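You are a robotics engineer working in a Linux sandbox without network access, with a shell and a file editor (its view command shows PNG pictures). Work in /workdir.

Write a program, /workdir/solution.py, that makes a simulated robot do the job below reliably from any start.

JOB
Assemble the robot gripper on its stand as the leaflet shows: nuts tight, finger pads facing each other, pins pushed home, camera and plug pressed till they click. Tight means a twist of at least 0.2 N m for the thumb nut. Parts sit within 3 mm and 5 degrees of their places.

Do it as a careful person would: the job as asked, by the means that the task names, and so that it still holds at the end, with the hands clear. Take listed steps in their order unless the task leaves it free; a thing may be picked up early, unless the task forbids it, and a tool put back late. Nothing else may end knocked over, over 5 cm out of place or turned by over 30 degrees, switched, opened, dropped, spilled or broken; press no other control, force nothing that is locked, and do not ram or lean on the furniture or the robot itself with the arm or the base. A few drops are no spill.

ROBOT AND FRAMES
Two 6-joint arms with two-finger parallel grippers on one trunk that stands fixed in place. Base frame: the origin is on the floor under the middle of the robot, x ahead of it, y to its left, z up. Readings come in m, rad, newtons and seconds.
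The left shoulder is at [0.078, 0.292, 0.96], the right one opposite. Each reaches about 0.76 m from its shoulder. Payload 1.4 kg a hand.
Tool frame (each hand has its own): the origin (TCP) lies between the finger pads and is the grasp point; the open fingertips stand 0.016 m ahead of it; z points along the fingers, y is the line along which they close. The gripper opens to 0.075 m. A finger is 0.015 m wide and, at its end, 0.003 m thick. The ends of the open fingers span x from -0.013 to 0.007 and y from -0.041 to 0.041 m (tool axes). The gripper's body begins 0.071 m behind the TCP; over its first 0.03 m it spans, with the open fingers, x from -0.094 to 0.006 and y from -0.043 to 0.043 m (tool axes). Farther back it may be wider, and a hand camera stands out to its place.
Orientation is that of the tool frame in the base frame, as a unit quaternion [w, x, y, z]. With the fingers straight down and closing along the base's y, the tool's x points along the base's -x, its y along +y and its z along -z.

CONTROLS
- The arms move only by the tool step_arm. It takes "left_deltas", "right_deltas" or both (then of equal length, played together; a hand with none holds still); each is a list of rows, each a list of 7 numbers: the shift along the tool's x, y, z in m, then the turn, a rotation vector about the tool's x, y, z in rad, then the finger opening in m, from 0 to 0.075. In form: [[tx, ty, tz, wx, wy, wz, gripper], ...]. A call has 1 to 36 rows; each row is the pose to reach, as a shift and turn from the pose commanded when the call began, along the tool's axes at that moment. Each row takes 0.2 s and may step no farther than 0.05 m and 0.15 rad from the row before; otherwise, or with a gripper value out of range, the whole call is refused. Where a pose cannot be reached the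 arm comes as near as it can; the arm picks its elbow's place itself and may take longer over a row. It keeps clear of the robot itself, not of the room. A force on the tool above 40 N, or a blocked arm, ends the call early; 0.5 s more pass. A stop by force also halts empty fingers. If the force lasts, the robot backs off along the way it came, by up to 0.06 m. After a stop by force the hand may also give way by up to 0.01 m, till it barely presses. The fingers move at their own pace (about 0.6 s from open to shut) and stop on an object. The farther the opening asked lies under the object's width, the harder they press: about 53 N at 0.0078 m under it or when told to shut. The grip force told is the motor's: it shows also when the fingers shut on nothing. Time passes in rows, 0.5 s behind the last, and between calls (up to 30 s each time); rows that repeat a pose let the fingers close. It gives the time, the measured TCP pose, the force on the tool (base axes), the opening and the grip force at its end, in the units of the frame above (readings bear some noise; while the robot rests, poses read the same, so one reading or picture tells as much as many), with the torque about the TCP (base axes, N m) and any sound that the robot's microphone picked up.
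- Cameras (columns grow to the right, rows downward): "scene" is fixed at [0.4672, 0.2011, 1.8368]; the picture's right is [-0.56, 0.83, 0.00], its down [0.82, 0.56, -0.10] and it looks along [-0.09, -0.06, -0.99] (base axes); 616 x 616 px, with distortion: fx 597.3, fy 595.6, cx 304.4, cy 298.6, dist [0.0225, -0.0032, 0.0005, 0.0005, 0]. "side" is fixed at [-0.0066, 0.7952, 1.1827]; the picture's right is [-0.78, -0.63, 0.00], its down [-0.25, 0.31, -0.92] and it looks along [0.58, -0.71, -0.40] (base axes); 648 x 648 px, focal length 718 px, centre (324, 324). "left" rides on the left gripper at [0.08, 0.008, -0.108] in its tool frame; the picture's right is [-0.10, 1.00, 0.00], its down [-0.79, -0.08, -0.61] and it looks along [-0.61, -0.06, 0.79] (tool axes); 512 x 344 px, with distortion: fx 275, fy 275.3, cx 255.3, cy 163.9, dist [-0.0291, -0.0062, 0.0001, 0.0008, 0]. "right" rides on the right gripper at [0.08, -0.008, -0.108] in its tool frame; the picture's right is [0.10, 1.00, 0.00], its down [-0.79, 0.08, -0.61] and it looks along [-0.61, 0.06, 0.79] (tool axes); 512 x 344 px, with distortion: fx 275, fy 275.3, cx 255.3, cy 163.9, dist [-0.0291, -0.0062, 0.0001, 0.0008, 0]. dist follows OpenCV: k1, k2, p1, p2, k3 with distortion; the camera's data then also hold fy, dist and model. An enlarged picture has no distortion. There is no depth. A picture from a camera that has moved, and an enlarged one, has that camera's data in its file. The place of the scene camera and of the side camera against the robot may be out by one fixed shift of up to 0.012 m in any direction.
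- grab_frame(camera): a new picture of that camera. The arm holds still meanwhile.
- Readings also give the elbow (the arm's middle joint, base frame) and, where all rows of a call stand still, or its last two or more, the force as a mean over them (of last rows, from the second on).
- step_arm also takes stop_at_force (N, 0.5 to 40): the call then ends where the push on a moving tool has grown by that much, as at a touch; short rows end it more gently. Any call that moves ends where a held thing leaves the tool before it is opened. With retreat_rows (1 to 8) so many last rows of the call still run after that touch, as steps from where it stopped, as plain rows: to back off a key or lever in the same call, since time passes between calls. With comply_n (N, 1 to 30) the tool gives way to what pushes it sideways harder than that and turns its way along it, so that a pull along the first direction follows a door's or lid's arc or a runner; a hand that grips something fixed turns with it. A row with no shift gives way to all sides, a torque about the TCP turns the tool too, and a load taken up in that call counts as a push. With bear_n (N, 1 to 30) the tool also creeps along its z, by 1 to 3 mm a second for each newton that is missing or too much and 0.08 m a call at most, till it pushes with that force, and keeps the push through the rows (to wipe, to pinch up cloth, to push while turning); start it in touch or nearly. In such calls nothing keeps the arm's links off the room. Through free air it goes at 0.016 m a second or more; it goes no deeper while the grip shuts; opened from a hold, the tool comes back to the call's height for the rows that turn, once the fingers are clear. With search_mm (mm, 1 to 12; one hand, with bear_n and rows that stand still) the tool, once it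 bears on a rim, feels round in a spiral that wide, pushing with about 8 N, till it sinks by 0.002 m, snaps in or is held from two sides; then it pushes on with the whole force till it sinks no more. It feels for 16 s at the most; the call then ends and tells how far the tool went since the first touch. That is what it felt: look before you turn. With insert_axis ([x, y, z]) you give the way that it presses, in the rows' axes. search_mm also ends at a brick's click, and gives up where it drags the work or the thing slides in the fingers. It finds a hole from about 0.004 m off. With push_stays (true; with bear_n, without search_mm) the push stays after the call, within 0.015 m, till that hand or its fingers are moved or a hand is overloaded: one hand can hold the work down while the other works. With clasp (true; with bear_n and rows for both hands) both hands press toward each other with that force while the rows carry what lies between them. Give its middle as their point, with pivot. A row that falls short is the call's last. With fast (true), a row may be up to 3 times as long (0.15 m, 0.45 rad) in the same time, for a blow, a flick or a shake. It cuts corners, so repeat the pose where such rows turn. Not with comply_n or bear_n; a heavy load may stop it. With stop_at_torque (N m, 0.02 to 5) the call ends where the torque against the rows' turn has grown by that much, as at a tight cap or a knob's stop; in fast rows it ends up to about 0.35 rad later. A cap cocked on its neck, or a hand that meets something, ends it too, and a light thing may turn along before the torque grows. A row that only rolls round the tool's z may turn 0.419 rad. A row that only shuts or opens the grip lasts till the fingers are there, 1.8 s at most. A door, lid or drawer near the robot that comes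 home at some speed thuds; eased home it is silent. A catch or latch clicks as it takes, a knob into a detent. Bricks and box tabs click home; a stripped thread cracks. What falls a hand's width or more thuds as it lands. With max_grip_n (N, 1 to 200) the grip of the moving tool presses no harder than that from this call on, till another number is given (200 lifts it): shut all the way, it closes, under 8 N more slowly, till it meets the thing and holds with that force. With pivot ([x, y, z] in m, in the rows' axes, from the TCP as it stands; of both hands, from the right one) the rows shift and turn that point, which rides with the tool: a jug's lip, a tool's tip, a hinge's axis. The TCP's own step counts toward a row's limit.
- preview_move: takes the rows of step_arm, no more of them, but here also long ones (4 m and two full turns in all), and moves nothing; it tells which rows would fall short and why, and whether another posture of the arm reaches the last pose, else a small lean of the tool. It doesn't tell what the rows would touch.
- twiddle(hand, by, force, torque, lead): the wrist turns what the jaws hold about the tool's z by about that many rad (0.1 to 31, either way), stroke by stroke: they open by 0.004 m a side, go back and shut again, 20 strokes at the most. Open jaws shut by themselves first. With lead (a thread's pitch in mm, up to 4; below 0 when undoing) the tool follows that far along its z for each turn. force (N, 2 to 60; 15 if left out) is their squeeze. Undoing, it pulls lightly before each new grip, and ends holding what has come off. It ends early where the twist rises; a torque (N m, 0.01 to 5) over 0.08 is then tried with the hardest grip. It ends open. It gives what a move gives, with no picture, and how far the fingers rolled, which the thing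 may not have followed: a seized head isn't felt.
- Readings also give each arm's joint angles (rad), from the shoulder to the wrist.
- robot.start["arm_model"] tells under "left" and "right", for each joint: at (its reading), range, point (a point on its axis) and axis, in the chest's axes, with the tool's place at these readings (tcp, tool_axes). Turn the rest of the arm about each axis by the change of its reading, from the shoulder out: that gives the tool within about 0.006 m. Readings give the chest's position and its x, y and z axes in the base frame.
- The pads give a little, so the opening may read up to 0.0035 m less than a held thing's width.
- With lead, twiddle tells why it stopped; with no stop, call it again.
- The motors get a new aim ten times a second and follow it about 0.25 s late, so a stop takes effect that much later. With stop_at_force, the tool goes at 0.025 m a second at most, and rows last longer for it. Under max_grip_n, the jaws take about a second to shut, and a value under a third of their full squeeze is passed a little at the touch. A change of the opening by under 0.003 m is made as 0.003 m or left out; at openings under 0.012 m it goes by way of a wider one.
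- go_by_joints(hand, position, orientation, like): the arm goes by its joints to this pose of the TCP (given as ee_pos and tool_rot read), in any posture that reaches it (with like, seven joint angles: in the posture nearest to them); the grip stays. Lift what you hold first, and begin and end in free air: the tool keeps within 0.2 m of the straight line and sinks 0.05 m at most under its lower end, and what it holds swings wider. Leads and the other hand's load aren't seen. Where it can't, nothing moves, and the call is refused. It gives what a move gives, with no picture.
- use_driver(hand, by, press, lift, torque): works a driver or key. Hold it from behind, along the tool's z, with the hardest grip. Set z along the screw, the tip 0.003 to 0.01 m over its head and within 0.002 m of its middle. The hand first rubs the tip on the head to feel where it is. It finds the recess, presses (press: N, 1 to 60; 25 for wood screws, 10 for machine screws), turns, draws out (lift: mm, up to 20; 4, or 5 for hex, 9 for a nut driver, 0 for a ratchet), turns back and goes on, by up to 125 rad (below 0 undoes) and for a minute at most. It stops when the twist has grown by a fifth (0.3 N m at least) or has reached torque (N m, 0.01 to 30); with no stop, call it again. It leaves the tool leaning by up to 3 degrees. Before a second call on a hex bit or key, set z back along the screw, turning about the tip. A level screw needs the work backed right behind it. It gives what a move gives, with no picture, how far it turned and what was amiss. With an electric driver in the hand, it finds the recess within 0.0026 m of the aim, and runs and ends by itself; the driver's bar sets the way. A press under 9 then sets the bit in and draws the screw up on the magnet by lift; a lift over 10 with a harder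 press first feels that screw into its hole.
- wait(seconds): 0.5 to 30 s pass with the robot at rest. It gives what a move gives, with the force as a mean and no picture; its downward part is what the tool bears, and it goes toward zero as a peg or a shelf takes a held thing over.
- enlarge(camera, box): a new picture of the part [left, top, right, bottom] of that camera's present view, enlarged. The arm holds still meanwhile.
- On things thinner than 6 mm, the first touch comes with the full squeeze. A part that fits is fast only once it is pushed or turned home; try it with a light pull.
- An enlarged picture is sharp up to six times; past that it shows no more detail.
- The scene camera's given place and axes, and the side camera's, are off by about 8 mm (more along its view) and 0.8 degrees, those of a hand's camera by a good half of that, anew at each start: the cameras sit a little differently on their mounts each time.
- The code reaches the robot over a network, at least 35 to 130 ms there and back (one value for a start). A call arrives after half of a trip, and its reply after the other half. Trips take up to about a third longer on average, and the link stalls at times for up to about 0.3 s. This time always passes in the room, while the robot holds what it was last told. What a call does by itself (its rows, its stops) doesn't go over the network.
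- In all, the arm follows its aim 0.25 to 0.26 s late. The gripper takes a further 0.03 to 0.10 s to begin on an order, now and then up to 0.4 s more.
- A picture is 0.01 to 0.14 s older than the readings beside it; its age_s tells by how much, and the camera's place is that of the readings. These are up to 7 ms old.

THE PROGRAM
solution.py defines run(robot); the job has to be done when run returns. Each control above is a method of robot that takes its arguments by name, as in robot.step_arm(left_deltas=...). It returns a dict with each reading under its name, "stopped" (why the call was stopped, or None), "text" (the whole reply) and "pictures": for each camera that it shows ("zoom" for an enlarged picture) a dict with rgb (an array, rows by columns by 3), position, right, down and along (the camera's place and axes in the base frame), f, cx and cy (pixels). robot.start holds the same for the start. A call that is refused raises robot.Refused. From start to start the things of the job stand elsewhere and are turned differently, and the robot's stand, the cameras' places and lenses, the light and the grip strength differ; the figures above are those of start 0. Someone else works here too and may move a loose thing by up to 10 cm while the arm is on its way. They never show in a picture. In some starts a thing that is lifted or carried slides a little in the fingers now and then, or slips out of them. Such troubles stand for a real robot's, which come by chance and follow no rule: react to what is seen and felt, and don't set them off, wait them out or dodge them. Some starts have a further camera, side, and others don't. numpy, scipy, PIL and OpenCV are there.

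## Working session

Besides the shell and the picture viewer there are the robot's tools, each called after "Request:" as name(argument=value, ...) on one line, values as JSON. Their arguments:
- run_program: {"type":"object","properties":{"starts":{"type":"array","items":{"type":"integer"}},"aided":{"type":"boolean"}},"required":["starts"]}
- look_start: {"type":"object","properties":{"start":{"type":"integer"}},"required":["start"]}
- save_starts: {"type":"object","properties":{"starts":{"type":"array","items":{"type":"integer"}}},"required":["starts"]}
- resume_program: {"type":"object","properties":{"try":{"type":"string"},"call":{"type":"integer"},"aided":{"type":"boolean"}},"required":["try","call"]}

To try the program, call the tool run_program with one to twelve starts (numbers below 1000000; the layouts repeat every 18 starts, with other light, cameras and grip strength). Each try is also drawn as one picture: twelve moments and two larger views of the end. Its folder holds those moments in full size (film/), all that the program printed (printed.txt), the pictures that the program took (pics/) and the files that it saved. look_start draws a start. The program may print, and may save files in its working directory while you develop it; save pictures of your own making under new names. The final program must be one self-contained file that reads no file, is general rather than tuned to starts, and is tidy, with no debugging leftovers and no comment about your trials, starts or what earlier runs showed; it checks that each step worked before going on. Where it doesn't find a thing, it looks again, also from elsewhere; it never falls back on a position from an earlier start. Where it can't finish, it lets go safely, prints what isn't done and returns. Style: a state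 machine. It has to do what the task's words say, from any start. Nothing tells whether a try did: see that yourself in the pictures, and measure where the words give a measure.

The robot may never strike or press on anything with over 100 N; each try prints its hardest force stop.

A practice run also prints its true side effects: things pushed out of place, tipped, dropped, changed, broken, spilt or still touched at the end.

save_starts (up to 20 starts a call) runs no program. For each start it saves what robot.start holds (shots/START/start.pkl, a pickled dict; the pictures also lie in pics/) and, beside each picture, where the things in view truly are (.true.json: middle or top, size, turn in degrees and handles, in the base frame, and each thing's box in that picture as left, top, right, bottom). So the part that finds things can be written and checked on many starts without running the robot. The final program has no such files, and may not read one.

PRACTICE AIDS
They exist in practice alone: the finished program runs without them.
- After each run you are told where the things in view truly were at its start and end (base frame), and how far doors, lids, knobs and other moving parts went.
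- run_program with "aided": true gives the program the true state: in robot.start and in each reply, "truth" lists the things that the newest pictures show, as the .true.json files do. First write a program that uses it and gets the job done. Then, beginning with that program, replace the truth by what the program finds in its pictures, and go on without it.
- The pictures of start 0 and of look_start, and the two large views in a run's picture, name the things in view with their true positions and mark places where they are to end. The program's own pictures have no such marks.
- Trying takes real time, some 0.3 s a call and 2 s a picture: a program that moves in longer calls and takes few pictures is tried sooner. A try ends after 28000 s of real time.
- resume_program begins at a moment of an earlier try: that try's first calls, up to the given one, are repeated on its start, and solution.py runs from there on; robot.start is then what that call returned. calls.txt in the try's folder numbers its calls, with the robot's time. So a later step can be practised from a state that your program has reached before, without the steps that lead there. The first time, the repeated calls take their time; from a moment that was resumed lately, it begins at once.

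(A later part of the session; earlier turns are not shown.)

```bash
cd /workdir && sed -n 520,700p src/m_job.py; cat src/l_steps.py src/z_dev.py
```

```text
                break
        return self.release

    def stroke_end(self, way, opening):
        """How far the open jaws can turn round the nut in one direction, and stay clear of the body."""
        hand, turns = self.plan.hand, way * np.linspace(0, 0.85, 18)
        poses = np.array([self.tool_for(0, turned(EZ * turn)) for turn in turns])
        q, room = hand.reach(poses)
        clear = self.world.clearance(*hand.balls(q, opening, at=poses), self.plan.thing)[0]
        return turns[max(np.cumprod((room > min(0.2, room[0] - 0.03)) & (clear > min(4 * MM, clear[0] - MM))).sum() - 1, 5)]

    def arc(self, end):
        """Postures that take the hand round the nut's axis to an angle."""
        step, begin = self.plan.step, self.offset()[5]
        turns = np.linspace(begin, end, int(abs(end - begin) / 0.135) + 2)[1:]
        return np.array([self.plan.hand.readings_for(self.tool_for(step.out, turned(EZ * turn))) for turn in turns])

    def twist(self):
        """Twist the nut on a little at a time, and tell whether it stands up to well over the torque asked for."""
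        hand, begin = self.plan.hand, self.offset()[5]
        for turn in np.arange(1, 6) * 3 * DEG:
            reply = hand.follow(self.arc(begin - turn)[[-1, -1]], push=0)
            log('at twist', reply[hand.name + "_wrist_torque"], round((begin - self.offset()[5]) / DEG, 1))
            if reply[hand.name + "_wrist_torque"][2] > 1.3 * TIGHT:
                return True
        return False

    def stroke(self, end):
        """Shut the jaws on the nut and turn it to an angle. Tells whether it came tight on the way."""
        hand = self.plan.hand
        for limit in np.array([1, 1.5, 2]) * TIGHT:
            if self.offset()[5] < end + 5 * DEG:
                break
            if not hand.follow(np.vstack([[hand.q] * 2, self.arc(end)]), 0, push=0, stop_at_torque=limit)["stopped"]:
                break
            if self.twist():
                return True
        return False

    def screw(self):
        """Turn the nut down stroke by stroke till it is tight."""
        step, hand, opening = self.plan.step, self.plan.hand, self.plan.width + 9 * MM
        low, high = self.stroke_end(-1, opening), self.stroke_end(1, opening)
        log('at range', round(low / DEG), round(high / DEG))
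        step.out = float(np.clip(step.out, 0, THREAD))
        hand.follow(self.arc(low), push=self.push(2))
        for _ in range(int((step.out / PITCH + 2.5) * 2 * math.pi / (high - low))):
            hand.follow(np.vstack([[hand.q] * 2, self.arc(high)]), opening)
            self.settle(hand, self.tool_for(step.out, turned(EZ * high)), 5 * MM)
            log('at back', off(step.goal(step.out), self.plan.thing.T))
            begin = self.offset()[5]
            step.tight = self.stroke(low)
            step.out = max(step.out - PITCH * (begin - self.offset()[5]) / (2 * math.pi), 0)
            log('at stroke', round((begin - self.offset()[5]) / DEG), step.tight, off(step.goal(step.out), self.plan.thing.T))
            if step.tight:
                break
        hand.follow(np.array([hand.q] * 2), opening, push=0)
        hand.follow(self.arc(0))
        return self.release

    def release(self):
        step, hand, thing = self.plan.step, self.plan.hand, self.plan.thing
        step.out = float(np.clip(self.offset()[2], 0, step.depth)) if step.kind is not NUT else step.out
        self.let_go(hand, self.plan.back)
        self.engaged = False
        return self.check

    def gauge(self, step, thing):
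        """How far a part stands out of its seat, seen from here or from elsewhere; None if it doesn't show there."""
        thing.reset(step.host.thing, step.seat @ pose(EZ * step.out), spread([0.35, 0.35, 2.5], 0.6))
        hand, shows = self.hand, False
        for turn in (None, -0.6, 0.6):
            if turn is not None:
                hand = self.view(thing.middle, 0.17 + thing.kind.radius, heading(self.world.stand.T[:3, 1]) + turn)
            if hand:
                self.look(hand, *[other for other in self.fitted() if other is not thing])
                shows |= (self.look(hand, thing)[0] or 0) > 0.35
                log('seat', off(step.goal(), thing.T), np.sqrt(thing.doubt(step.host.thing)[2, 2]) / MM)
                if shows and thing.doubt(step.host.thing)[2, 2] < (0.7 * MM) ** 2:
                    break
        out = difference(step.goal(), thing.T)[2]
        return out if shows and out > -3 * MM else None

    def check(self):
        step, thing = self.plan.step, self.plan.thing
        out = self.gauge(step, thing)
        if out is None:
            return self.lose(thing)
        home = out < step.slack and (self.clicked() if step.clicks else step.tight or not step.turns)
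        step.out, step.tries = out, step.tries + (2 if out > step.slack else 3)
        if not home and step.tries < 14:
            return self.regrip
        step.thing, thing.fitted, self.banned = thing, True, []
        self.world.hands[0].clicks, self.world.hands[1].clicks = step.clicks, 0
        return self.choose

    def regrip(self):
        """Take hold again of a part that is not quite home, in the way that suits its seat best."""
        step, thing = self.plan.step, self.plan.thing
        if (plan := Plan(self.world, thing, step, self.banned)).total < np.inf:
            plan.grasp, plan.end, self.plan = inv(step.goal()) @ plan.end @ plan.grasp, step.goal(), plan
        plan, hand, tool = self.plan, self.plan.hand, thing.T @ self.plan.grasp
        log('PLAN regrip', hand.name, f'{plan.total:.1f}', tool[:3, 2])
        self.travel(hand, hand.readings_for(tool @ pose(-EZ * plan.back)), self.widest(thing, plan.width, tool, plan.back))
        self.world.take_bearings(self.world.eyes[hand])
        self.look(hand, *self.fitted())
        self.servo(hand, lambda: thing.T @ plan.grasp @ pose(-EZ * plan.back), [thing], 2.5 * MM)
        if not self.grasp(hand, thing, plan.grasp, plan.width):
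            self.banned.append((hand, tool))
            hand.go(tool @ pose(-EZ * plan.back), step=0.008)
            return self.check
        self.engaged = True
        return self.screw if thing.kind is NUT else self.press

    # ---- mishaps and the end

    def recover(self):
        """After a mishap: with the part still in hand, carry on with it; else get clear and look again."""
        hand = self.hand
        if hand is None:
            return self.choose if self.world.room else self.find_stand
        if hand.held and self.engaged:
            return self.release
        thing, hand.held = hand.held, None
        if thing:
            hand.grip(0, push=0)
        if thing and hand.opening > 3 * MM:
            hand.held = thing
            thing.loosen(in_jaws(thing.local, 2))
            hand.go(shifted(EZ * 0.015, hand.tool.T), step=0.008)
            return self.carry
        back = self.farthest(hand, hand.tool.T, 0.0, 0.05, hand.opening)
        at_seat = thing and np.linalg.norm(self.offset()[:3]) < self.plan.step.depth + 0.02
        if thing:
            thing.attach(None)
            self.lose(thing)
        elif self.plan:
            self.banned.append((hand, hand.tool.T))
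        self.engaged = False
        hand.go(hand.tool.T @ pose(-EZ * back), step=0.01)
        return self.look_in_seat if at_seat else self.choose

    def finish(self):
        hand = self.hand
        if hand and hand.held:
            return self.release if self.engaged else self.put_back
        if hand:
            self.park(hand)
        return None

    def work(self, state):
        """Go from state to state till the job is done or given up."""
        while state and self.mishaps < 40:
            try:
                state = STATE(self, state)
            except (Mishap, self.robot.Refused) as mishap:
                log('MISHAP', mishap)
                self.mishaps += 1
                state = self.recover if self.mishaps < 30 else self.finish
        for step in self.steps:
            if not step.done:
                print(f"Not done: the {step.kind.name} is not fitted.")


# ---------------------------------------------------------------- the leaflet

THREAD, PITCH, TIGHT = 6.2 * MM, 1 * MM, 0.3


class Step:
    """One part of the leaflet: its seat on a host (mm), how deep it goes in along its own z, and how hard (N).

    It is home when it is seen to stand out by less than `slack` (mm). `turns` are the ends of a stroke that screws
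    it on; `clicks` counts the joints that have clicked once it is in.
    """

    def __init__(self, kind, host, at, depth, push, R=None, slack=1.5, turns=(), clicks=0):
        self.kind, self.host, self.seat = kind, host, pose(np.array(at) * MM, R)
        self.depth, self.lead, self.push, self.slack = depth * MM, min(depth / 3, 5) * MM, push, slack * MM
        self.turns, self.clicks = turns, clicks
        self.thing, self.out, self.tight, self.tries = None, self.depth, False, 0

    @property
    def done(self):
        return self.thing is not None and self.thing.fitted

    def goal(self, out=0.0):
        return (self.host.thing.T if self.host.done else self.host.goal()) @ self.seat @ pose(EZ * out)

    def place(self):
        poses = [self.goal() @ twin for twin in self.kind.twins()]
        return Place(poses, poses[0][:3, 2] * (self.depth + 8 * MM), self.turns, self.push)


def leaflet():
    stand = Step(STAND, None, (0, 0, 0), 0, 0)
    spacer = Step(SPACER, stand, (0, 0, 41.8), 42, 8, slack=3)
    bracket = Step(BRACKET, stand, (0, 0, 53.8), 30, 8, slack=3)
    body = Step(BODY, stand, (0, 0, 63.8), 20, 8, slack=3)
    nuts = [Step(NUT, stand, (x, 0, 71.5), 12, 4, turns=(-0.45, 0.45)) for x in (-57, 57)]
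    fingers = [Step(FINGER, body, (x, 0, 46.2), 20, 8, rot(EZ * math.pi * (x > 0))) for x in (-17, 17)]
    pins = [Step(PIN, body, (x, 15, 57.1), 30, 11, FRONT, slack=1.8) for x in (-17, 17)]
    camera = Step(CAMERA, bracket, (0, -56, 10), 9, 28, clicks=1)
    plug = Step(PLUG, camera, (15, 0, 18), 9.2, 24, clicks=2)
    return [stand, spacer, bracket, body, *nuts, *fingers, *pins, camera, plug]


# ================================================================ DEV
import os, pickle, time, sys, traceback, glob
np.set_printoptions(precision=3, suppress=True, linewidth=200)
LOG = open("log.txt", "w", buffering=1)
def log(*a): print(f"[{DEV['calls']}|{time.time()-DEV['t0']:.0f}]", *a, file=LOG)
DEV = {'calls': 0, 't0': time.time(), 'n': 0}
class Counting:
    def __init__(s, robot): s._r = robot
    def __getattr__(s, k):
        v = getattr(s._r, k)
        if k in ('start', 'Refused'): return v
        def call(**kw):
            r = v(**kw); DEV['calls'] += 1
            if k not in ('enlarge', 'grab_frame'):
                h = 'left' if 'left_deltas' in kw or kw.get('hand') == 'left' else 'right'
                rows = kw.get(h + '_deltas')
                o = {a: b for a, b in kw.items() if not a.endswith('_deltas')}
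                extra = [l for l in r['text'].split('\n') if not l.startswith(('left_', 'right_', 'time', 'chest'))]
                log('  ', k.replace('step_arm', 'mv'), h[0], len(rows or ()), (np.array(rows[-1]) * [1e3, 1e3, 1e3, 57.3, 57.3, 57.3, 1e3]).round(1) if rows else '', o or '', 'F', r.get(h + '_mean force', r[h + '_wrist_force']), 'M', r[h + '_wrist_torque'], 'o', round(r[h + '_opening'] * 1e3, 1), r[h + '_grasp_force'], 'STOP ' + str(r['stopped']) if r['stopped'] else '', ' '.join(l for l in extra if 'allow a turn' not in l and l != r['stopped'])[:300])
            return r
        return call
def _shared():
    d = {}
    for k, v in globals().items():
        if isinstance(v, Kind): d[k] = v; d[k + '.shape'] = v.shape
        elif isinstance(v, type) and v.__module__ == Kind.__module__: d[k] = v
    return d
def save_state(job, name):
    ids = {id(v): k for k, v in _shared().items()}; ids[id(job.world.scene.robot)] = 'robot'
    class P(pickle.Pickler):
        def persistent_id(s, o): return ids.get(id(o))
    w = job.world; room = w.room
    for e in [w.scene, *w.eyes.values()]: e.kept = []
    keep = room and (room.cells, room.voxels, room.maps)
    if room: room.cells = room.voxels = room.maps = None
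    with open(f"ck_{DEV['calls']}_{name}.pkl", 'wb') as f: P(f).dump((DEV['calls'], job))
    if room: room.cells, room.voxels, room.maps = keep
def load_state(path, robot):
    d = _shared(); d['robot'] = robot
    class U(pickle.Unpickler):
        def persistent_load(s, k): return d[k]
    DEV['calls'], job = U(open(path, 'rb')).load()
    room = job.world.room
    if room: room.cells = room._grid(room.CELL, [1, 1, 0])[:, :, 0]; room.voxels = room._grid(room.VOXEL, [1, 1, 1])
    return job
def overlay(fit, name):
    pic, s = fit.picture, fit.sight
    im = (255 * (pic.raw / 255.) ** 0.8).astype(np.uint8)
    if len(s.X) and s.found is not None:
        for p, w, k in zip(s.project(fit.M)[0], s.misses(fit.M, 1.5)[1], s.kind):
            x, y = np.round(p).astype(int)
            if 0 <= x < im.shape[1] and 0 <= y < im.shape[0]: im[y:y + 2, x:x + 2] = ((0, 255, 0) if k != CREASE else (0, 255, 255)) if w > 0.3 else (255, 0, 255)
    os.makedirs('ov', exist_ok=True); DEV['n'] += 1
    cv2.imwrite(f"ov/{DEV['n']:04d}_{DEV['calls']}_{name}.jpg", im[..., ::-1], [cv2.IMWRITE_JPEG_QUALITY, 92])
_fit = World.fit
def fit_logged(s, eye, frame, shape, blockers):
    M0 = frame.seen_from(eye.frame)[0]; sd = np.sqrt(np.diag(frame.doubt(eye.frame)))
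    f = _fit(s, eye, frame, shape, blockers)
    name = frame.kind.name.split()[-1] + str(s.things.index(frame) if frame in s.things else '') if hasattr(frame, 'kind') else 'jaws'
    if f is not None:
        if DEV.get('rec') and name != 'jaws' and f.support > 0.25: pickle.dump((frame.kind.name, f.picture.raw, f.picture.f, f.picture.centre, f.picture.table, f.M, frame.doubt(eye.frame), blockers, eye.name, frame.parent is not None), open('fits.pkl', 'ab'))
        overlay(f, eye.name + '_' + name); d = difference(M0, f.M)
        log(f"  fit#{DEV['n']} {eye.name} {name} sup {f.support:.2f} like {f.likeness:.2f} shown {f.shown*1e3:.0f} sur {f.surprise:.0f} z{f.picture.f/eye.lens.f:.1f} d", (d * [1e3, 1e3, 1e3, 57.3, 57.3, 57.3]).round(1), f"sd {np.linalg.norm(sd[:3])*1e3:.1f} {np.linalg.norm(sd[3:])*57.3:.1f}")
    return f
World.fit = fit_logged
_cand = World.candidates
def cand_logged(s, eye, kinds, *a, **k):
    out = _cand(s, eye, kinds, *a, **k)
    log('cand', eye.name, ' | '.join(f"{kd.name.split()[-1]} {m:.2f} {apply(T, kd.middle)[:2]}" for m, kd, T in out[:6]))
    return out
World.candidates = cand_logged
_send = Hand.send
def send_logged(s, aims, *a, **k):
    before = s.aim, s.q
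    r = _send(s, aims, *a, **k)
    pickle.dump(dict(hand=s.name, before=before, aims=np.array(aims), q=s.q, sag=s.sag, W=np.r_[s.force @ s.told[:3, :3], 0, 0, 0], J=s.kinematics.jacobian(s.q), stop=r['stopped'], call=DEV['calls'], o=s.opening), open('moves.pkl', 'ab'))
    return r
Hand.send = send_logged
def off(A, B): return (difference(A, B) * [1e3, 1e3, 1e3, 57.3, 57.3, 57.3]).round(1)
def report(job):
    for t in job.world.things: log(t.kind.name, t.middle, f"yaw {heading(t.T[:3,0])/DEG:.1f} up", t.T[2, :3].round(2), f"trust {t.trust:.2f}")
    for h in job.world.hands: log(h.name, 'off', h.joints.errors[:6] / DEG, 'tool', difference(pose(), h.tool.local)[:3] / MM, 'cam', difference(h.mount, h.camera.local)[:3] / MM)
def STATE(job, state):
    if state.__name__ in ('choose',): save_state(job, state.__name__)
    log('STATE', state.__name__)
    return None if DEV.get('until', lambda j, s: False)(job, state) else state()
def drive(job, state, until=lambda job, state: False):
    while state and not until(job, state):
        if state.__name__ in ('choose', 'bring'): save_state(job, state.__name__)
        log('STATE', state.__name__); state = state()
    save_state(job, 'end')
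def resume(run, calls, robot):
    return upgrade(load_state(glob.glob(f'/workdir/runs/{run:03d}_*/ck_{calls}_*')[0], robot), robot)
def upgrade(job, robot):
    job.robot = robot
    for s, n in zip(job.steps, leaflet()):
        s.seat, s.depth, s.push, s.turns, s.lead, s.clicks, s.slack = n.seat, n.depth, n.push, n.turns, n.lead, n.clicks, n.slack
        for k, v in vars(n).items(): vars(s).setdefault(k, v)
    for h in job.world.hands: vars(h).setdefault('clicks', 0); h.kinematics.range[0, 1] = 1.25; h.kinematics.range[2, 0] = 0.39
    for t in job.world.things: vars(t).setdefault('explained', np.zeros(3))
    for k, v in dict(banned=[], sought=set(), lost_at=None, taken_from=None, engaged=False, mishaps=0).items(): vars(job).setdefault(k, v)
    return job
def run(robot):
    robot = Counting(robot)
    try:
        exec(open('/workdir/exp.py').read(), {**globals(), 'robot': robot})
    except Exception:
        traceback.print_exc(file=LOG); print(traceback.format_exc()[-600:])
```

```bash
cd /workdir && cat src/h_hand.py src/i_room.py
```

```text
# ---------------------------------------------------------------- the hands

OPEN = 0.075
TIP = 14.4
JAW_LEVELS = np.array([(TIP, -4.0, 2.8), (-0.8, -16.6, 5.3), (-13.9, -25, 7.5), (-30.6, -35.6, 14.5),
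                       (-45, -90, 20.5), (-70, -94, 25)])
PLAY = spread(0.45, 0.09)
FRICTION = np.array([2.2, 7, 3, 3, 3.5, 2.8]) * 1e-3
STIFFNESS = np.array([80, 80, 80, 10, 10, 10.0])
WRIST = 2.4


def jaw_corners(z):
    """The corners (mm) of a shut jaw's section at the tool's z."""
    far, thick = (np.interp(-z, -JAW_LEVELS[:, 0], JAW_LEVELS[:, k]) for k in (1, 2))
    return np.array([(far, 0, z), (6.6, 0, z), (6.6, thick, z), (far, thick, z)])


def round_about(corners, step):
    """Points every `step` or so along a closed outline."""
    return np.vstack([np.linspace(a, b, int(np.linalg.norm(b - a) / step) + 1, endpoint=False)
                      for a, b in zip(corners, np.roll(corners, -1, 0))])


def block(x, y, z):
    return np.array([(a, b, c) for a in x for b in y for c in z], float)


class Gripper:
    """The gripper in its tool frame: as balls to keep clear with, as solids that hide things, and as an outline."""

    def __init__(self):
        levels = [(TIP, 3.5), (10, 4), (6, 4), (1, 5), (-4, 5), (-9, 5), (-14, 5), (-20, 6), (-26, 6), (-32, 7),
                  (-38, 8), (-45, 9), (-54, 11), (-63, 11)]
        self.jaw = np.vstack([round_about(jaw_corners(z), step) for z, step in levels]) * MM
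        plate = np.vstack([round_about(block((-90, 3), (-44, 44), [z])[[0, 1, 3, 2]], 13) for z in (-74, -94)])
        floor = block(np.linspace(-77, -10, 6), np.linspace(-31, 31, 6), [-74])
        more = [(-44, 0, z, 32) for z in (-115, -140, -166)] + [(x, 0, -116, 12) for x in (5, 25, 45, 65)]
        more += [(90, 0, -120, 24), (-1, 56, -80, 12), (-1, -56, -80, 12)]
        self.body = np.vstack([np.c_[plate, np.full(len(plate), 5)], np.c_[floor, np.full(len(floor), 5)], more]) * MM

    def jaws(self, opening):
        jaw = self.jaw + EY * opening / 2
        return np.vstack([jaw, jaw * [1, -1, 1]])

    def balls(self, opening):
        return np.vstack([np.pad(self.jaws(opening), ((0, 0), (0, 1))), self.body])

    @staticmethod
    @functools.lru_cache(64)
    def solids(opening):
        pieces = [block((-94, 8), (-65, 65), (-64, -100)), block((-76, -12), (-32, 32), (-100, -200)),
                  block((0, 105), (-20, 20), (-125, -140))]
        for levels in ((TIP, -0.8, -13.9), (-13.9, -30.6), (-30.6, -45, -70)):
            corners = np.vstack([jaw_corners(z) for z in levels]) + EY * opening / 2 / MM
            pieces += [corners, corners * [1, -1, 1]]
        return [(N, far + MM, middle, radius + 2 * MM) for N, far, middle, radius in (hull(p * MM) for p in pieces)]

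    @staticmethod
    @functools.lru_cache(8)
    def outline(opening):
        shape = Shape()
        for side in (np.array([1, 1, 1]), np.array([1, -1, 1])):
            inner = (np.array([(-35.6, 0, -30.6), (-16.6, 0, -0.8), (-4.2, 0, 13.2), (6.2, 0, 13.2)])
                     + EY * opening / 2 / MM) * side
            outer = (np.array([(6.5, 2.8, 13.6), (6.8, 7.5, -13.9), (7.1, 22.4, -50)]) + EY * opening / 2 / MM) * side
            for a, b in zip(inner, inner[1:]):
                shape.line(a, b, EX - EZ, -EY * side + EZ - EX)
            for a, b in zip(outer, outer[1:]):
                shape.line(a, b, EX - EZ, EY * side)
        return shape


GRIPPER = Gripper()


class Mishap(Exception):
    """A move did not go as it should."""


class Hand:
    """One arm. It is told where its tool should truly be, and makes up for the errors that the belief knows of."""

    def __init__(self, robot, name, belief):
        model = robot.start["arm_model"][name]
        self.robot, self.name = robot, name
        self.side = 1 if name == "left" else -1
        self.kinematics = Kinematics(model, np.array(robot.start["chest position"]))
        A = adjoint(pose(self.kinematics.foot))
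        self.base = Frame(belief, None, pose(), A @ spread([15, 15, 10], 1.2) @ A.T)
        self.joints = Joints(belief, self.base, self.kinematics)
        self.play = Frame(belief, self.joints, pose(), PLAY)
        self.tool = Frame(belief, self.play, pose(), spread([0.7, 0.7, 2], 0.2))
        self.told = pose(robot.start[name + "_ee_pos"], np.array(model["tool_axes"]).T)
        self.mount = inv(self.told) @ Picture(robot.start["pictures"][name]).told
        self.camera = Frame(belief, self.tool, self.mount, spread([2.6, 2.8, 5.4], 0.35))
        self.joints.read(self.kinematics.solve(self.told)[0])
        self.reply, self.asked, self.held, self.moves, self.clicks = robot.start, OPEN, None, 0, 0
        self.aim, self.sag, self.lag = self.q, np.zeros(6), np.zeros(6)

    @property
    def q(self):
        return self.joints.q

    @property
    def opening(self):
        return self.reply[self.name + "_opening"]

    @property
    def force(self):
        return np.array(self.reply.get(self.name + "_mean force", self.reply[self.name + "_wrist_force"]))

    def read(self, told):
        """Take a new reading of the tool's pose."""
        way = np.linalg.norm(difference(self.told, told) * [1, 1, 1, 0.2, 0.2, 0.2])
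        self.play.fade(math.exp(-way / 0.08), PLAY)
        self.told = told
        self.joints.read(self.kinematics.solve(told)[0])

    def take(self, reply):
        w, *xyz = reply[self.name + "_tool_rot"]
        self.reply = reply
        self.moves += 1
        heard = " ".join(line for line in reply["text"].splitlines() if line.startswith("heard"))
        self.clicks += heard.count("snap") + heard.count("click") - heard.count("pop")
        self.read(pose(reply[self.name + "_ee_pos"], Rotation.from_quat([*xyz, w]).as_matrix()))
        return reply

    def reach(self, T):
        """For many tool poses: roughly the joint readings there, and the room left within the arm's limits."""
        return self.kinematics.solve(inv(self.base.T) @ T, self.joints.errors[:6])

    def readings_for(self, T):
        """The joint readings at which the tool truly is at T."""
        true = q = self.kinematics.solve(inv(self.base.T) @ T @ inv(self.play.local @ self.tool.local))[0]
        for _ in range(3):
            q = true - self.joints.terms(q, self.joints.lag_at(q)) @ self.joints.errors
        return q

    def balls(self, q, opening, load=None, at=None):
        """For many joint readings: the middles and the radii of balls that cover the forearm, the hand and a load."""
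        _, elbow, pitch, wrist, T = self.kinematics.frames(q + self.joints.errors[:6])
        T = T if at is None else inv(self.base.T) @ at
        local = GRIPPER.balls(opening)
        if load is not None:
            local = np.vstack([local, np.c_[load, np.zeros(len(load))]])
        motor = np.cross(wrist - pitch, np.cross(EZ, (pitch - self.kinematics.foot) * [1, 1, 0]))
        motor /= np.linalg.norm(motor, axis=-1, keepdims=True)
        arm = [elbow + (pitch - elbow) * s for s in np.linspace(0, 1, 6)] + [wrist + motor * s for s in (-0.065, 0.04)]
        middles = np.concatenate([local[:, :3] @ T[:, :3, :3].transpose(0, 2, 1) + T[:, None, :3, 3], np.stack(arm, 1)], 1)
        return apply(self.base.T, middles), np.concatenate([local[:, 3], [0.05] * 6, [0.038] * 2])

    def solids(self):
        """What the arm hides, in the room's frame."""
        middles, radii = self.balls(self.q[None], self.opening)
        cube = block(*[(-1, 1)] * 3)
        pieces = [np.vstack([middles[0, k] + 0.85 * radii[k] * cube for k in ends]) for ends in ((-8, -3), (-3, -2, -1))]
        return [hull(piece) for piece in pieces] + moved(GRIPPER.solids(self.opening), self.tool.T)

    def send(self, aims, openings, **options):
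        """Give the motors a row of aims (joint angles), with more between them where a step is too long."""
        rows, last = [], self.aim
        for aim, opening in zip(aims, np.broadcast_to(openings, len(aims))):
            d = difference(*self.kinematics.frames(np.array([last, aim]))[-1])
            count = int(max(np.linalg.norm(d[:3]) / 0.046, np.linalg.norm(d[3:]) / 0.14)) + 1
            rows += [(q, float(np.clip(opening, 0, OPEN))) for q in np.linspace(last, aim, count + 1)[1:]]
            last = aim
        for k in range(0, len(rows), 36):
            part, openings = zip(*rows[k:k + 36])
            deltas = inv(self.kinematics.frames(self.aim)[-1]) @ self.kinematics.frames(np.array(part))[-1]
            deltas = [[*map(float, D[:3, 3]), *map(float, rotvec(D)), o] for D, o in zip(deltas, openings)]
            reply = self.robot.step_arm(**{self.name + "_deltas": deltas}, **options)
            short = "out of reach" in reply["text"]
            for aim in [] if reply["stopped"] or short else part[:-1]:
                self.joints.pass_by(aim - self.sag - self.lag)
            self.aim, self.asked = part[-1], openings[-1]
            if self.take(reply)["stopped"] or short:
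                self.anchor()
                if not reply["stopped"]:
                    raise Mishap("the arm could not follow")
                break
        if self.held and self.asked == 0 and self.opening < 3 * MM:
            raise Mishap(f"the {self.held.kind.name} has left the hand")
        return reply

    def anchor(self):
        """After a stop the motors' aim is not known, so set it to where the arm is."""
        self.aim = self.q
        with contextlib.suppress(self.robot.Refused):
            self.take(self.robot.go_by_joints(hand=self.name, position=self.told[:3, 3].tolist(), orientation=quat(self.told),
                                              like=list(self.reply[self.name + "_joint angles"])))

    def pushing(self, force, point):
        """The wrench in the tool's frame for a force at a point of the room."""
        force, point = force @ self.tool.T[:3, :3], apply(inv(self.tool.T), point)
        return np.concatenate([force, np.cross(point, force)])

    def lever(self, q, T):
        """The lever that a push along the z of a pose has on the wrist, which bears no more than WRIST (N m)."""
        pitch = apply(inv(T) @ self.base.T, self.kinematics.frames(q + self.joints.errors[:6])[2])
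        return np.linalg.norm(pitch[..., :2], axis=-1)

    def give(self, wrench):
        """How far the aim must lie beyond the joints for the tool to exert a force and torque (tool frame)."""
        return self.kinematics.jacobian(self.q).T @ wrench / STIFFNESS

    def follow(self, postures, openings=None, push=None, **options):
        """Go through joint readings that lie a row apart, aiming off by the sag and the friction.

        In touch with something, `push` is the wrench to exert, or one for each row. Else the sag is learnt anew.
        """
        aims, begin, last = [], self.q, self.q
        self.lag = (self.aim - self.q - self.sag).clip(-FRICTION, FRICTION)
        for q, wrench in zip(postures, np.broadcast_to(0 if push is None else push, (len(postures), 6))):
            self.lag, last = (self.lag + 4 * (q - last)).clip(-FRICTION, FRICTION), q
            aims.append(np.clip(q + self.sag + self.lag + (self.give(wrench) if wrench.any() else 0), *self.kinematics.range.T))
        reply = self.send(aims, self.asked if openings is None else openings, **options)
        if reply["stopped"] and not options and not np.any(push):
            raise Mishap(reply["stopped"])
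        if push is None and not reply["stopped"]:
            share = 0.4 + 0.6 * ramp(np.abs(postures[-1] - begin).max(), 0.03, 0.2)
            self.sag = (self.sag + share * (postures[-1] - self.q)).clip(-0.06, 0.06)
        return reply

    def spaced(self, corners, step=0.04):
        """Postures a row apart along straight lines in the joints' space."""
        out = []
        for a, b in zip(corners, corners[1:]):
            T = self.kinematics.frames(np.linspace(a, b, 9))[-1]
            size = np.array([difference(A, B) for A, B in zip(T, T[1:])]).reshape(8, 2, 3)
            count = int(8 * (np.linalg.norm(size, axis=2) / [step, 3.3 * step]).max()) + 1
            out.append(np.linspace(a, b, count + 1)[1:])
        return np.vstack(out)

    def line(self, *goals, step=0.02):
        """Postures that take the tool along straight lines through some poses."""
        poses = []
        for A, B in zip((self.tool.T,) + goals, goals):
            d = difference(A, B)
            count = int(max(np.linalg.norm(d[:3]) / step, np.linalg.norm(d[3:]) / 0.12)) + 1
            poses += [between(A, B, (k + 1) / count) for k in range(count)]
        return np.array([self.readings_for(T) for T in poses])

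    def go(self, *goals, step=0.02, opening=None, **options):
        return self.follow(self.line(*goals, step=step), opening, **options)

    def grip(self, opening, **options):
        return self.follow(np.array([self.q] * 3), opening, **options)


def folded(swing):
    """Joint angles with the hand drawn in, high over the bench; the swing counts toward the other arm."""
    return np.array([swing, -0.48, 2.0, 1.46, math.pi / 2, 0.7])


# ---------------------------------------------------------------- the room

class Room:
    """The bench and whatever stands on or round it that is not a known thing.

    Its frame lies on the bench top under the stand, with y toward the back. Wide patches at the back that no camera
    has seen as bare bench are leaflets, which lean back. Whatever else hides the bench from the scene camera is a
    pile of voxels, from which each later view carves those that it looks through. Only dark piles count as tall,
    and none reaches far out over its foot.
    """

    CELL, VOXEL, LEAN = 2 * MM, 8 * MM, 14 * DEG
    LOW, SIZE = np.array([-0.72, -0.32, 0]), np.array([1.44, 0.68, 0.208])

    def __init__(self, stand, picture, camera):
        self.cells = self._grid(self.CELL, [1, 1, 0])[:, :, 0]
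        self.voxels = self._grid(self.VOXEL, [1, 1, 1])
        self.T = stand
        self.T = stand @ turned(EZ * self._skew(picture, camera))
        self.eye = apply(inv(self.T), camera[:3, 3])
        self.floor = np.zeros(self.cells.shape[:2], bool)
        self.air = np.zeros(self.voxels.shape[:3], bool)
        self.see(picture, camera)
        self.top = self.floor.copy()
        self.in_view = picture.inside(picture.pixels(apply(inv(camera) @ self.T, self.cells)), 2)
        bench = self._big(ndimage.binary_opening(self.floor, iterations=3), 2000)
        ranges = [self.cells[:, 0, 0][bench.sum(1) > 20], self.cells[0, :, 1][bench.sum(0) > 20]]
        self.low, self.high = np.array([(ticks.min(), ticks.max()) for ticks in ranges]).T
        self.maps = None

    def _grid(self, step, axes):
        ticks = [low + (np.arange(round(size / step)) + 0.5) * step if used else [0]
                 for low, size, used in zip(self.LOW, self.SIZE, axes)]
        return np.stack(np.meshgrid(*ticks, indexing="ij"), -1).astype(np.float32)

    @staticmethod
    def _light(picture, share):
        return picture.rgb.max(2) > share * picture.table[2]

    def _width(self, X, picture, camera, mask=None):
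        """For points in the room's frame: how wide (m) the bare bench, or a mask, shows round each."""
        if mask is None:
            mask = cv2.medianBlur(picture.maps(1)[TABLE, BORDER:-BORDER, BORDER:-BORDER], 3) > 0.5
        width = cv2.distanceTransform(mask.astype(np.uint8), cv2.DIST_L2, 3).clip(0, 99)
        C = apply(inv(camera) @ self.T, X)
        uv = picture.pixels(C)
        at = np.round(uv).clip(0, picture.size - 1).astype(int)
        return width[at[..., 1], at[..., 0]] * C[..., 2].clip(0) / picture.f * picture.inside(uv)

    @staticmethod
    def _big(mask, area):
        labels = ndimage.label(mask)[0]
        return (np.bincount(labels.ravel()) > area)[labels] & mask

    def _skew(self, picture, camera):
        """The direction of the bench's long edges."""
        bench = self._big(self._width(self.cells, picture, camera) > 0, 2000)
        rim = self.cells[bench & ~ndimage.binary_erosion(bench, iterations=2)]
        rim = rim[picture.inside(picture.pixels(apply(inv(camera) @ self.T, rim)), 8) & (rim[:, 1] < -0.08)]
        turns = np.arange(-12, 12.1, 0.25) * DEG
        counts = [np.histogram(rim @ rot(EZ * turn)[:, 1], np.arange(-0.5, 0, 4 * MM))[0].max() for turn in turns]
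        return turns[np.argmax(counts)] if max(counts) > 100 else 0.0

    def see(self, picture, camera):
        self.floor |= self._width(self.cells, picture, camera) > 0
        self.air[~self.air] = self._width(self.voxels[~self.air], picture, camera) > 0.75 * self.VOXEL
        high = ~self.air & (self.voxels[..., 2] > 0.065)
        self.air[high] = self._width(self.voxels[high], picture, camera, self._light(picture, 0.7)) > 0.75 * self.VOXEL
        self.maps = None

    def explain(self, shape, T):
        """A known thing accounts for the room it takes and for the bench that it hides from the scene camera."""
        T = inv(self.T) @ T
        near = np.linalg.norm(self.cells - T[:3, 3], axis=-1) < 0.2
        behind = hidden(self.cells[near], self.eye, moved(shape.solids, T), None, 7 * MM)
        self.floor[near] |= behind
        self.top[near] |= behind
        near = np.linalg.norm(self.voxels - T[:3, 3], axis=-1) < 0.15
        self.air[near] |= shape.distance(apply(inv(T), self.voxels[near])) < 12 * MM
        X = apply(T, shape.cloud)[:, :2]
        self.low, self.high = np.minimum(self.low, X.min(0) - 0.01), np.maximum(self.high, X.max(0) + 0.01)
        self.maps = None

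    def _build(self):
        u, v = self.cells[..., 0], self.cells[..., 1]
        within = ((self.cells[..., :2] > self.low + 6 * MM) & (self.cells[..., :2] < self.high - 6 * MM)).all(-1)
        taken = (~ndimage.binary_opening(self.floor, iterations=2) | ~within) & (v > 0.05)
        boards = cv2.morphologyEx(taken.astype(np.uint8), cv2.MORPH_OPEN, np.ones((101, 45))) > 0
        to_boards = (ndimage.distance_transform_edt(~boards) - ndimage.distance_transform_edt(boards)) * self.CELL
        front = v[boards & (np.abs(u) < 0.1)].min(initial=1.0)
        piles = ~np.where(self.in_view, self.top, self.floor) & within & (v < front - 8 * MM)
        piles = self._big(ndimage.binary_opening(piles), 20)
        piles = ndimage.binary_dilation(piles, iterations=2)
        X = self.voxels[~self.air]
        shadows = self.eye + (X - self.eye) * self.eye[2] / (self.eye[2] - X[:, 2:])
        solid = ~self.air
        solid[~self.air] = ndimage.map_coordinates(piles, (shadows - self.LOW)[:, :2].T / self.CELL - 0.5, order=0)
        solid &= (ndimage.distance_transform_edt(~solid[..., :3].any(2)) * self.VOXEL < 0.05)[..., None]
        solid = np.pad(self._big(solid, 3), ((0, 0), (0, 0), (0, 6)))
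        self.maps = to_boards, ndimage.distance_transform_edt(~solid) * self.VOXEL

    def seen_bare(self, X):
        at = (apply(inv(self.T), X) - self.LOW)[:, :2].T / self.CELL - 0.5
        return ndimage.map_coordinates(self.floor, at, order=0)

    def on_bench(self, X, margin=0.0):
        X = apply(inv(self.T), X)[..., :2]
        return ((X > self.low + margin) & (X < self.high - margin)).all(-1)

    def distances(self, X):
        """How far points are from the bench's surroundings, and how far from the piles."""
        if self.maps is None:
            self._build()
        low, high, (to_boards, to_piles) = self.low, self.high, self.maps
        u, v, h = (X := apply(inv(self.T), X)).T
        ends = np.maximum(np.minimum(u - low[0], high[0] - u) + 0.018, low[1] - 0.03 - v)
        at = np.stack([u - self.LOW[0], v - h * math.tan(self.LEAN) - self.LOW[1]]) / self.CELL - 0.5
        boards = np.maximum(ndimage.map_coordinates(to_boards, at, order=0, mode="nearest"), h - 0.31)
        piles = ndimage.map_coordinates(to_piles, (X - self.LOW).T / self.VOXEL - 0.5, order=1, cval=0.2)
        return np.minimum(np.minimum(ends, high[1] + 0.01 - v), boards), piles - 2 * MM
```

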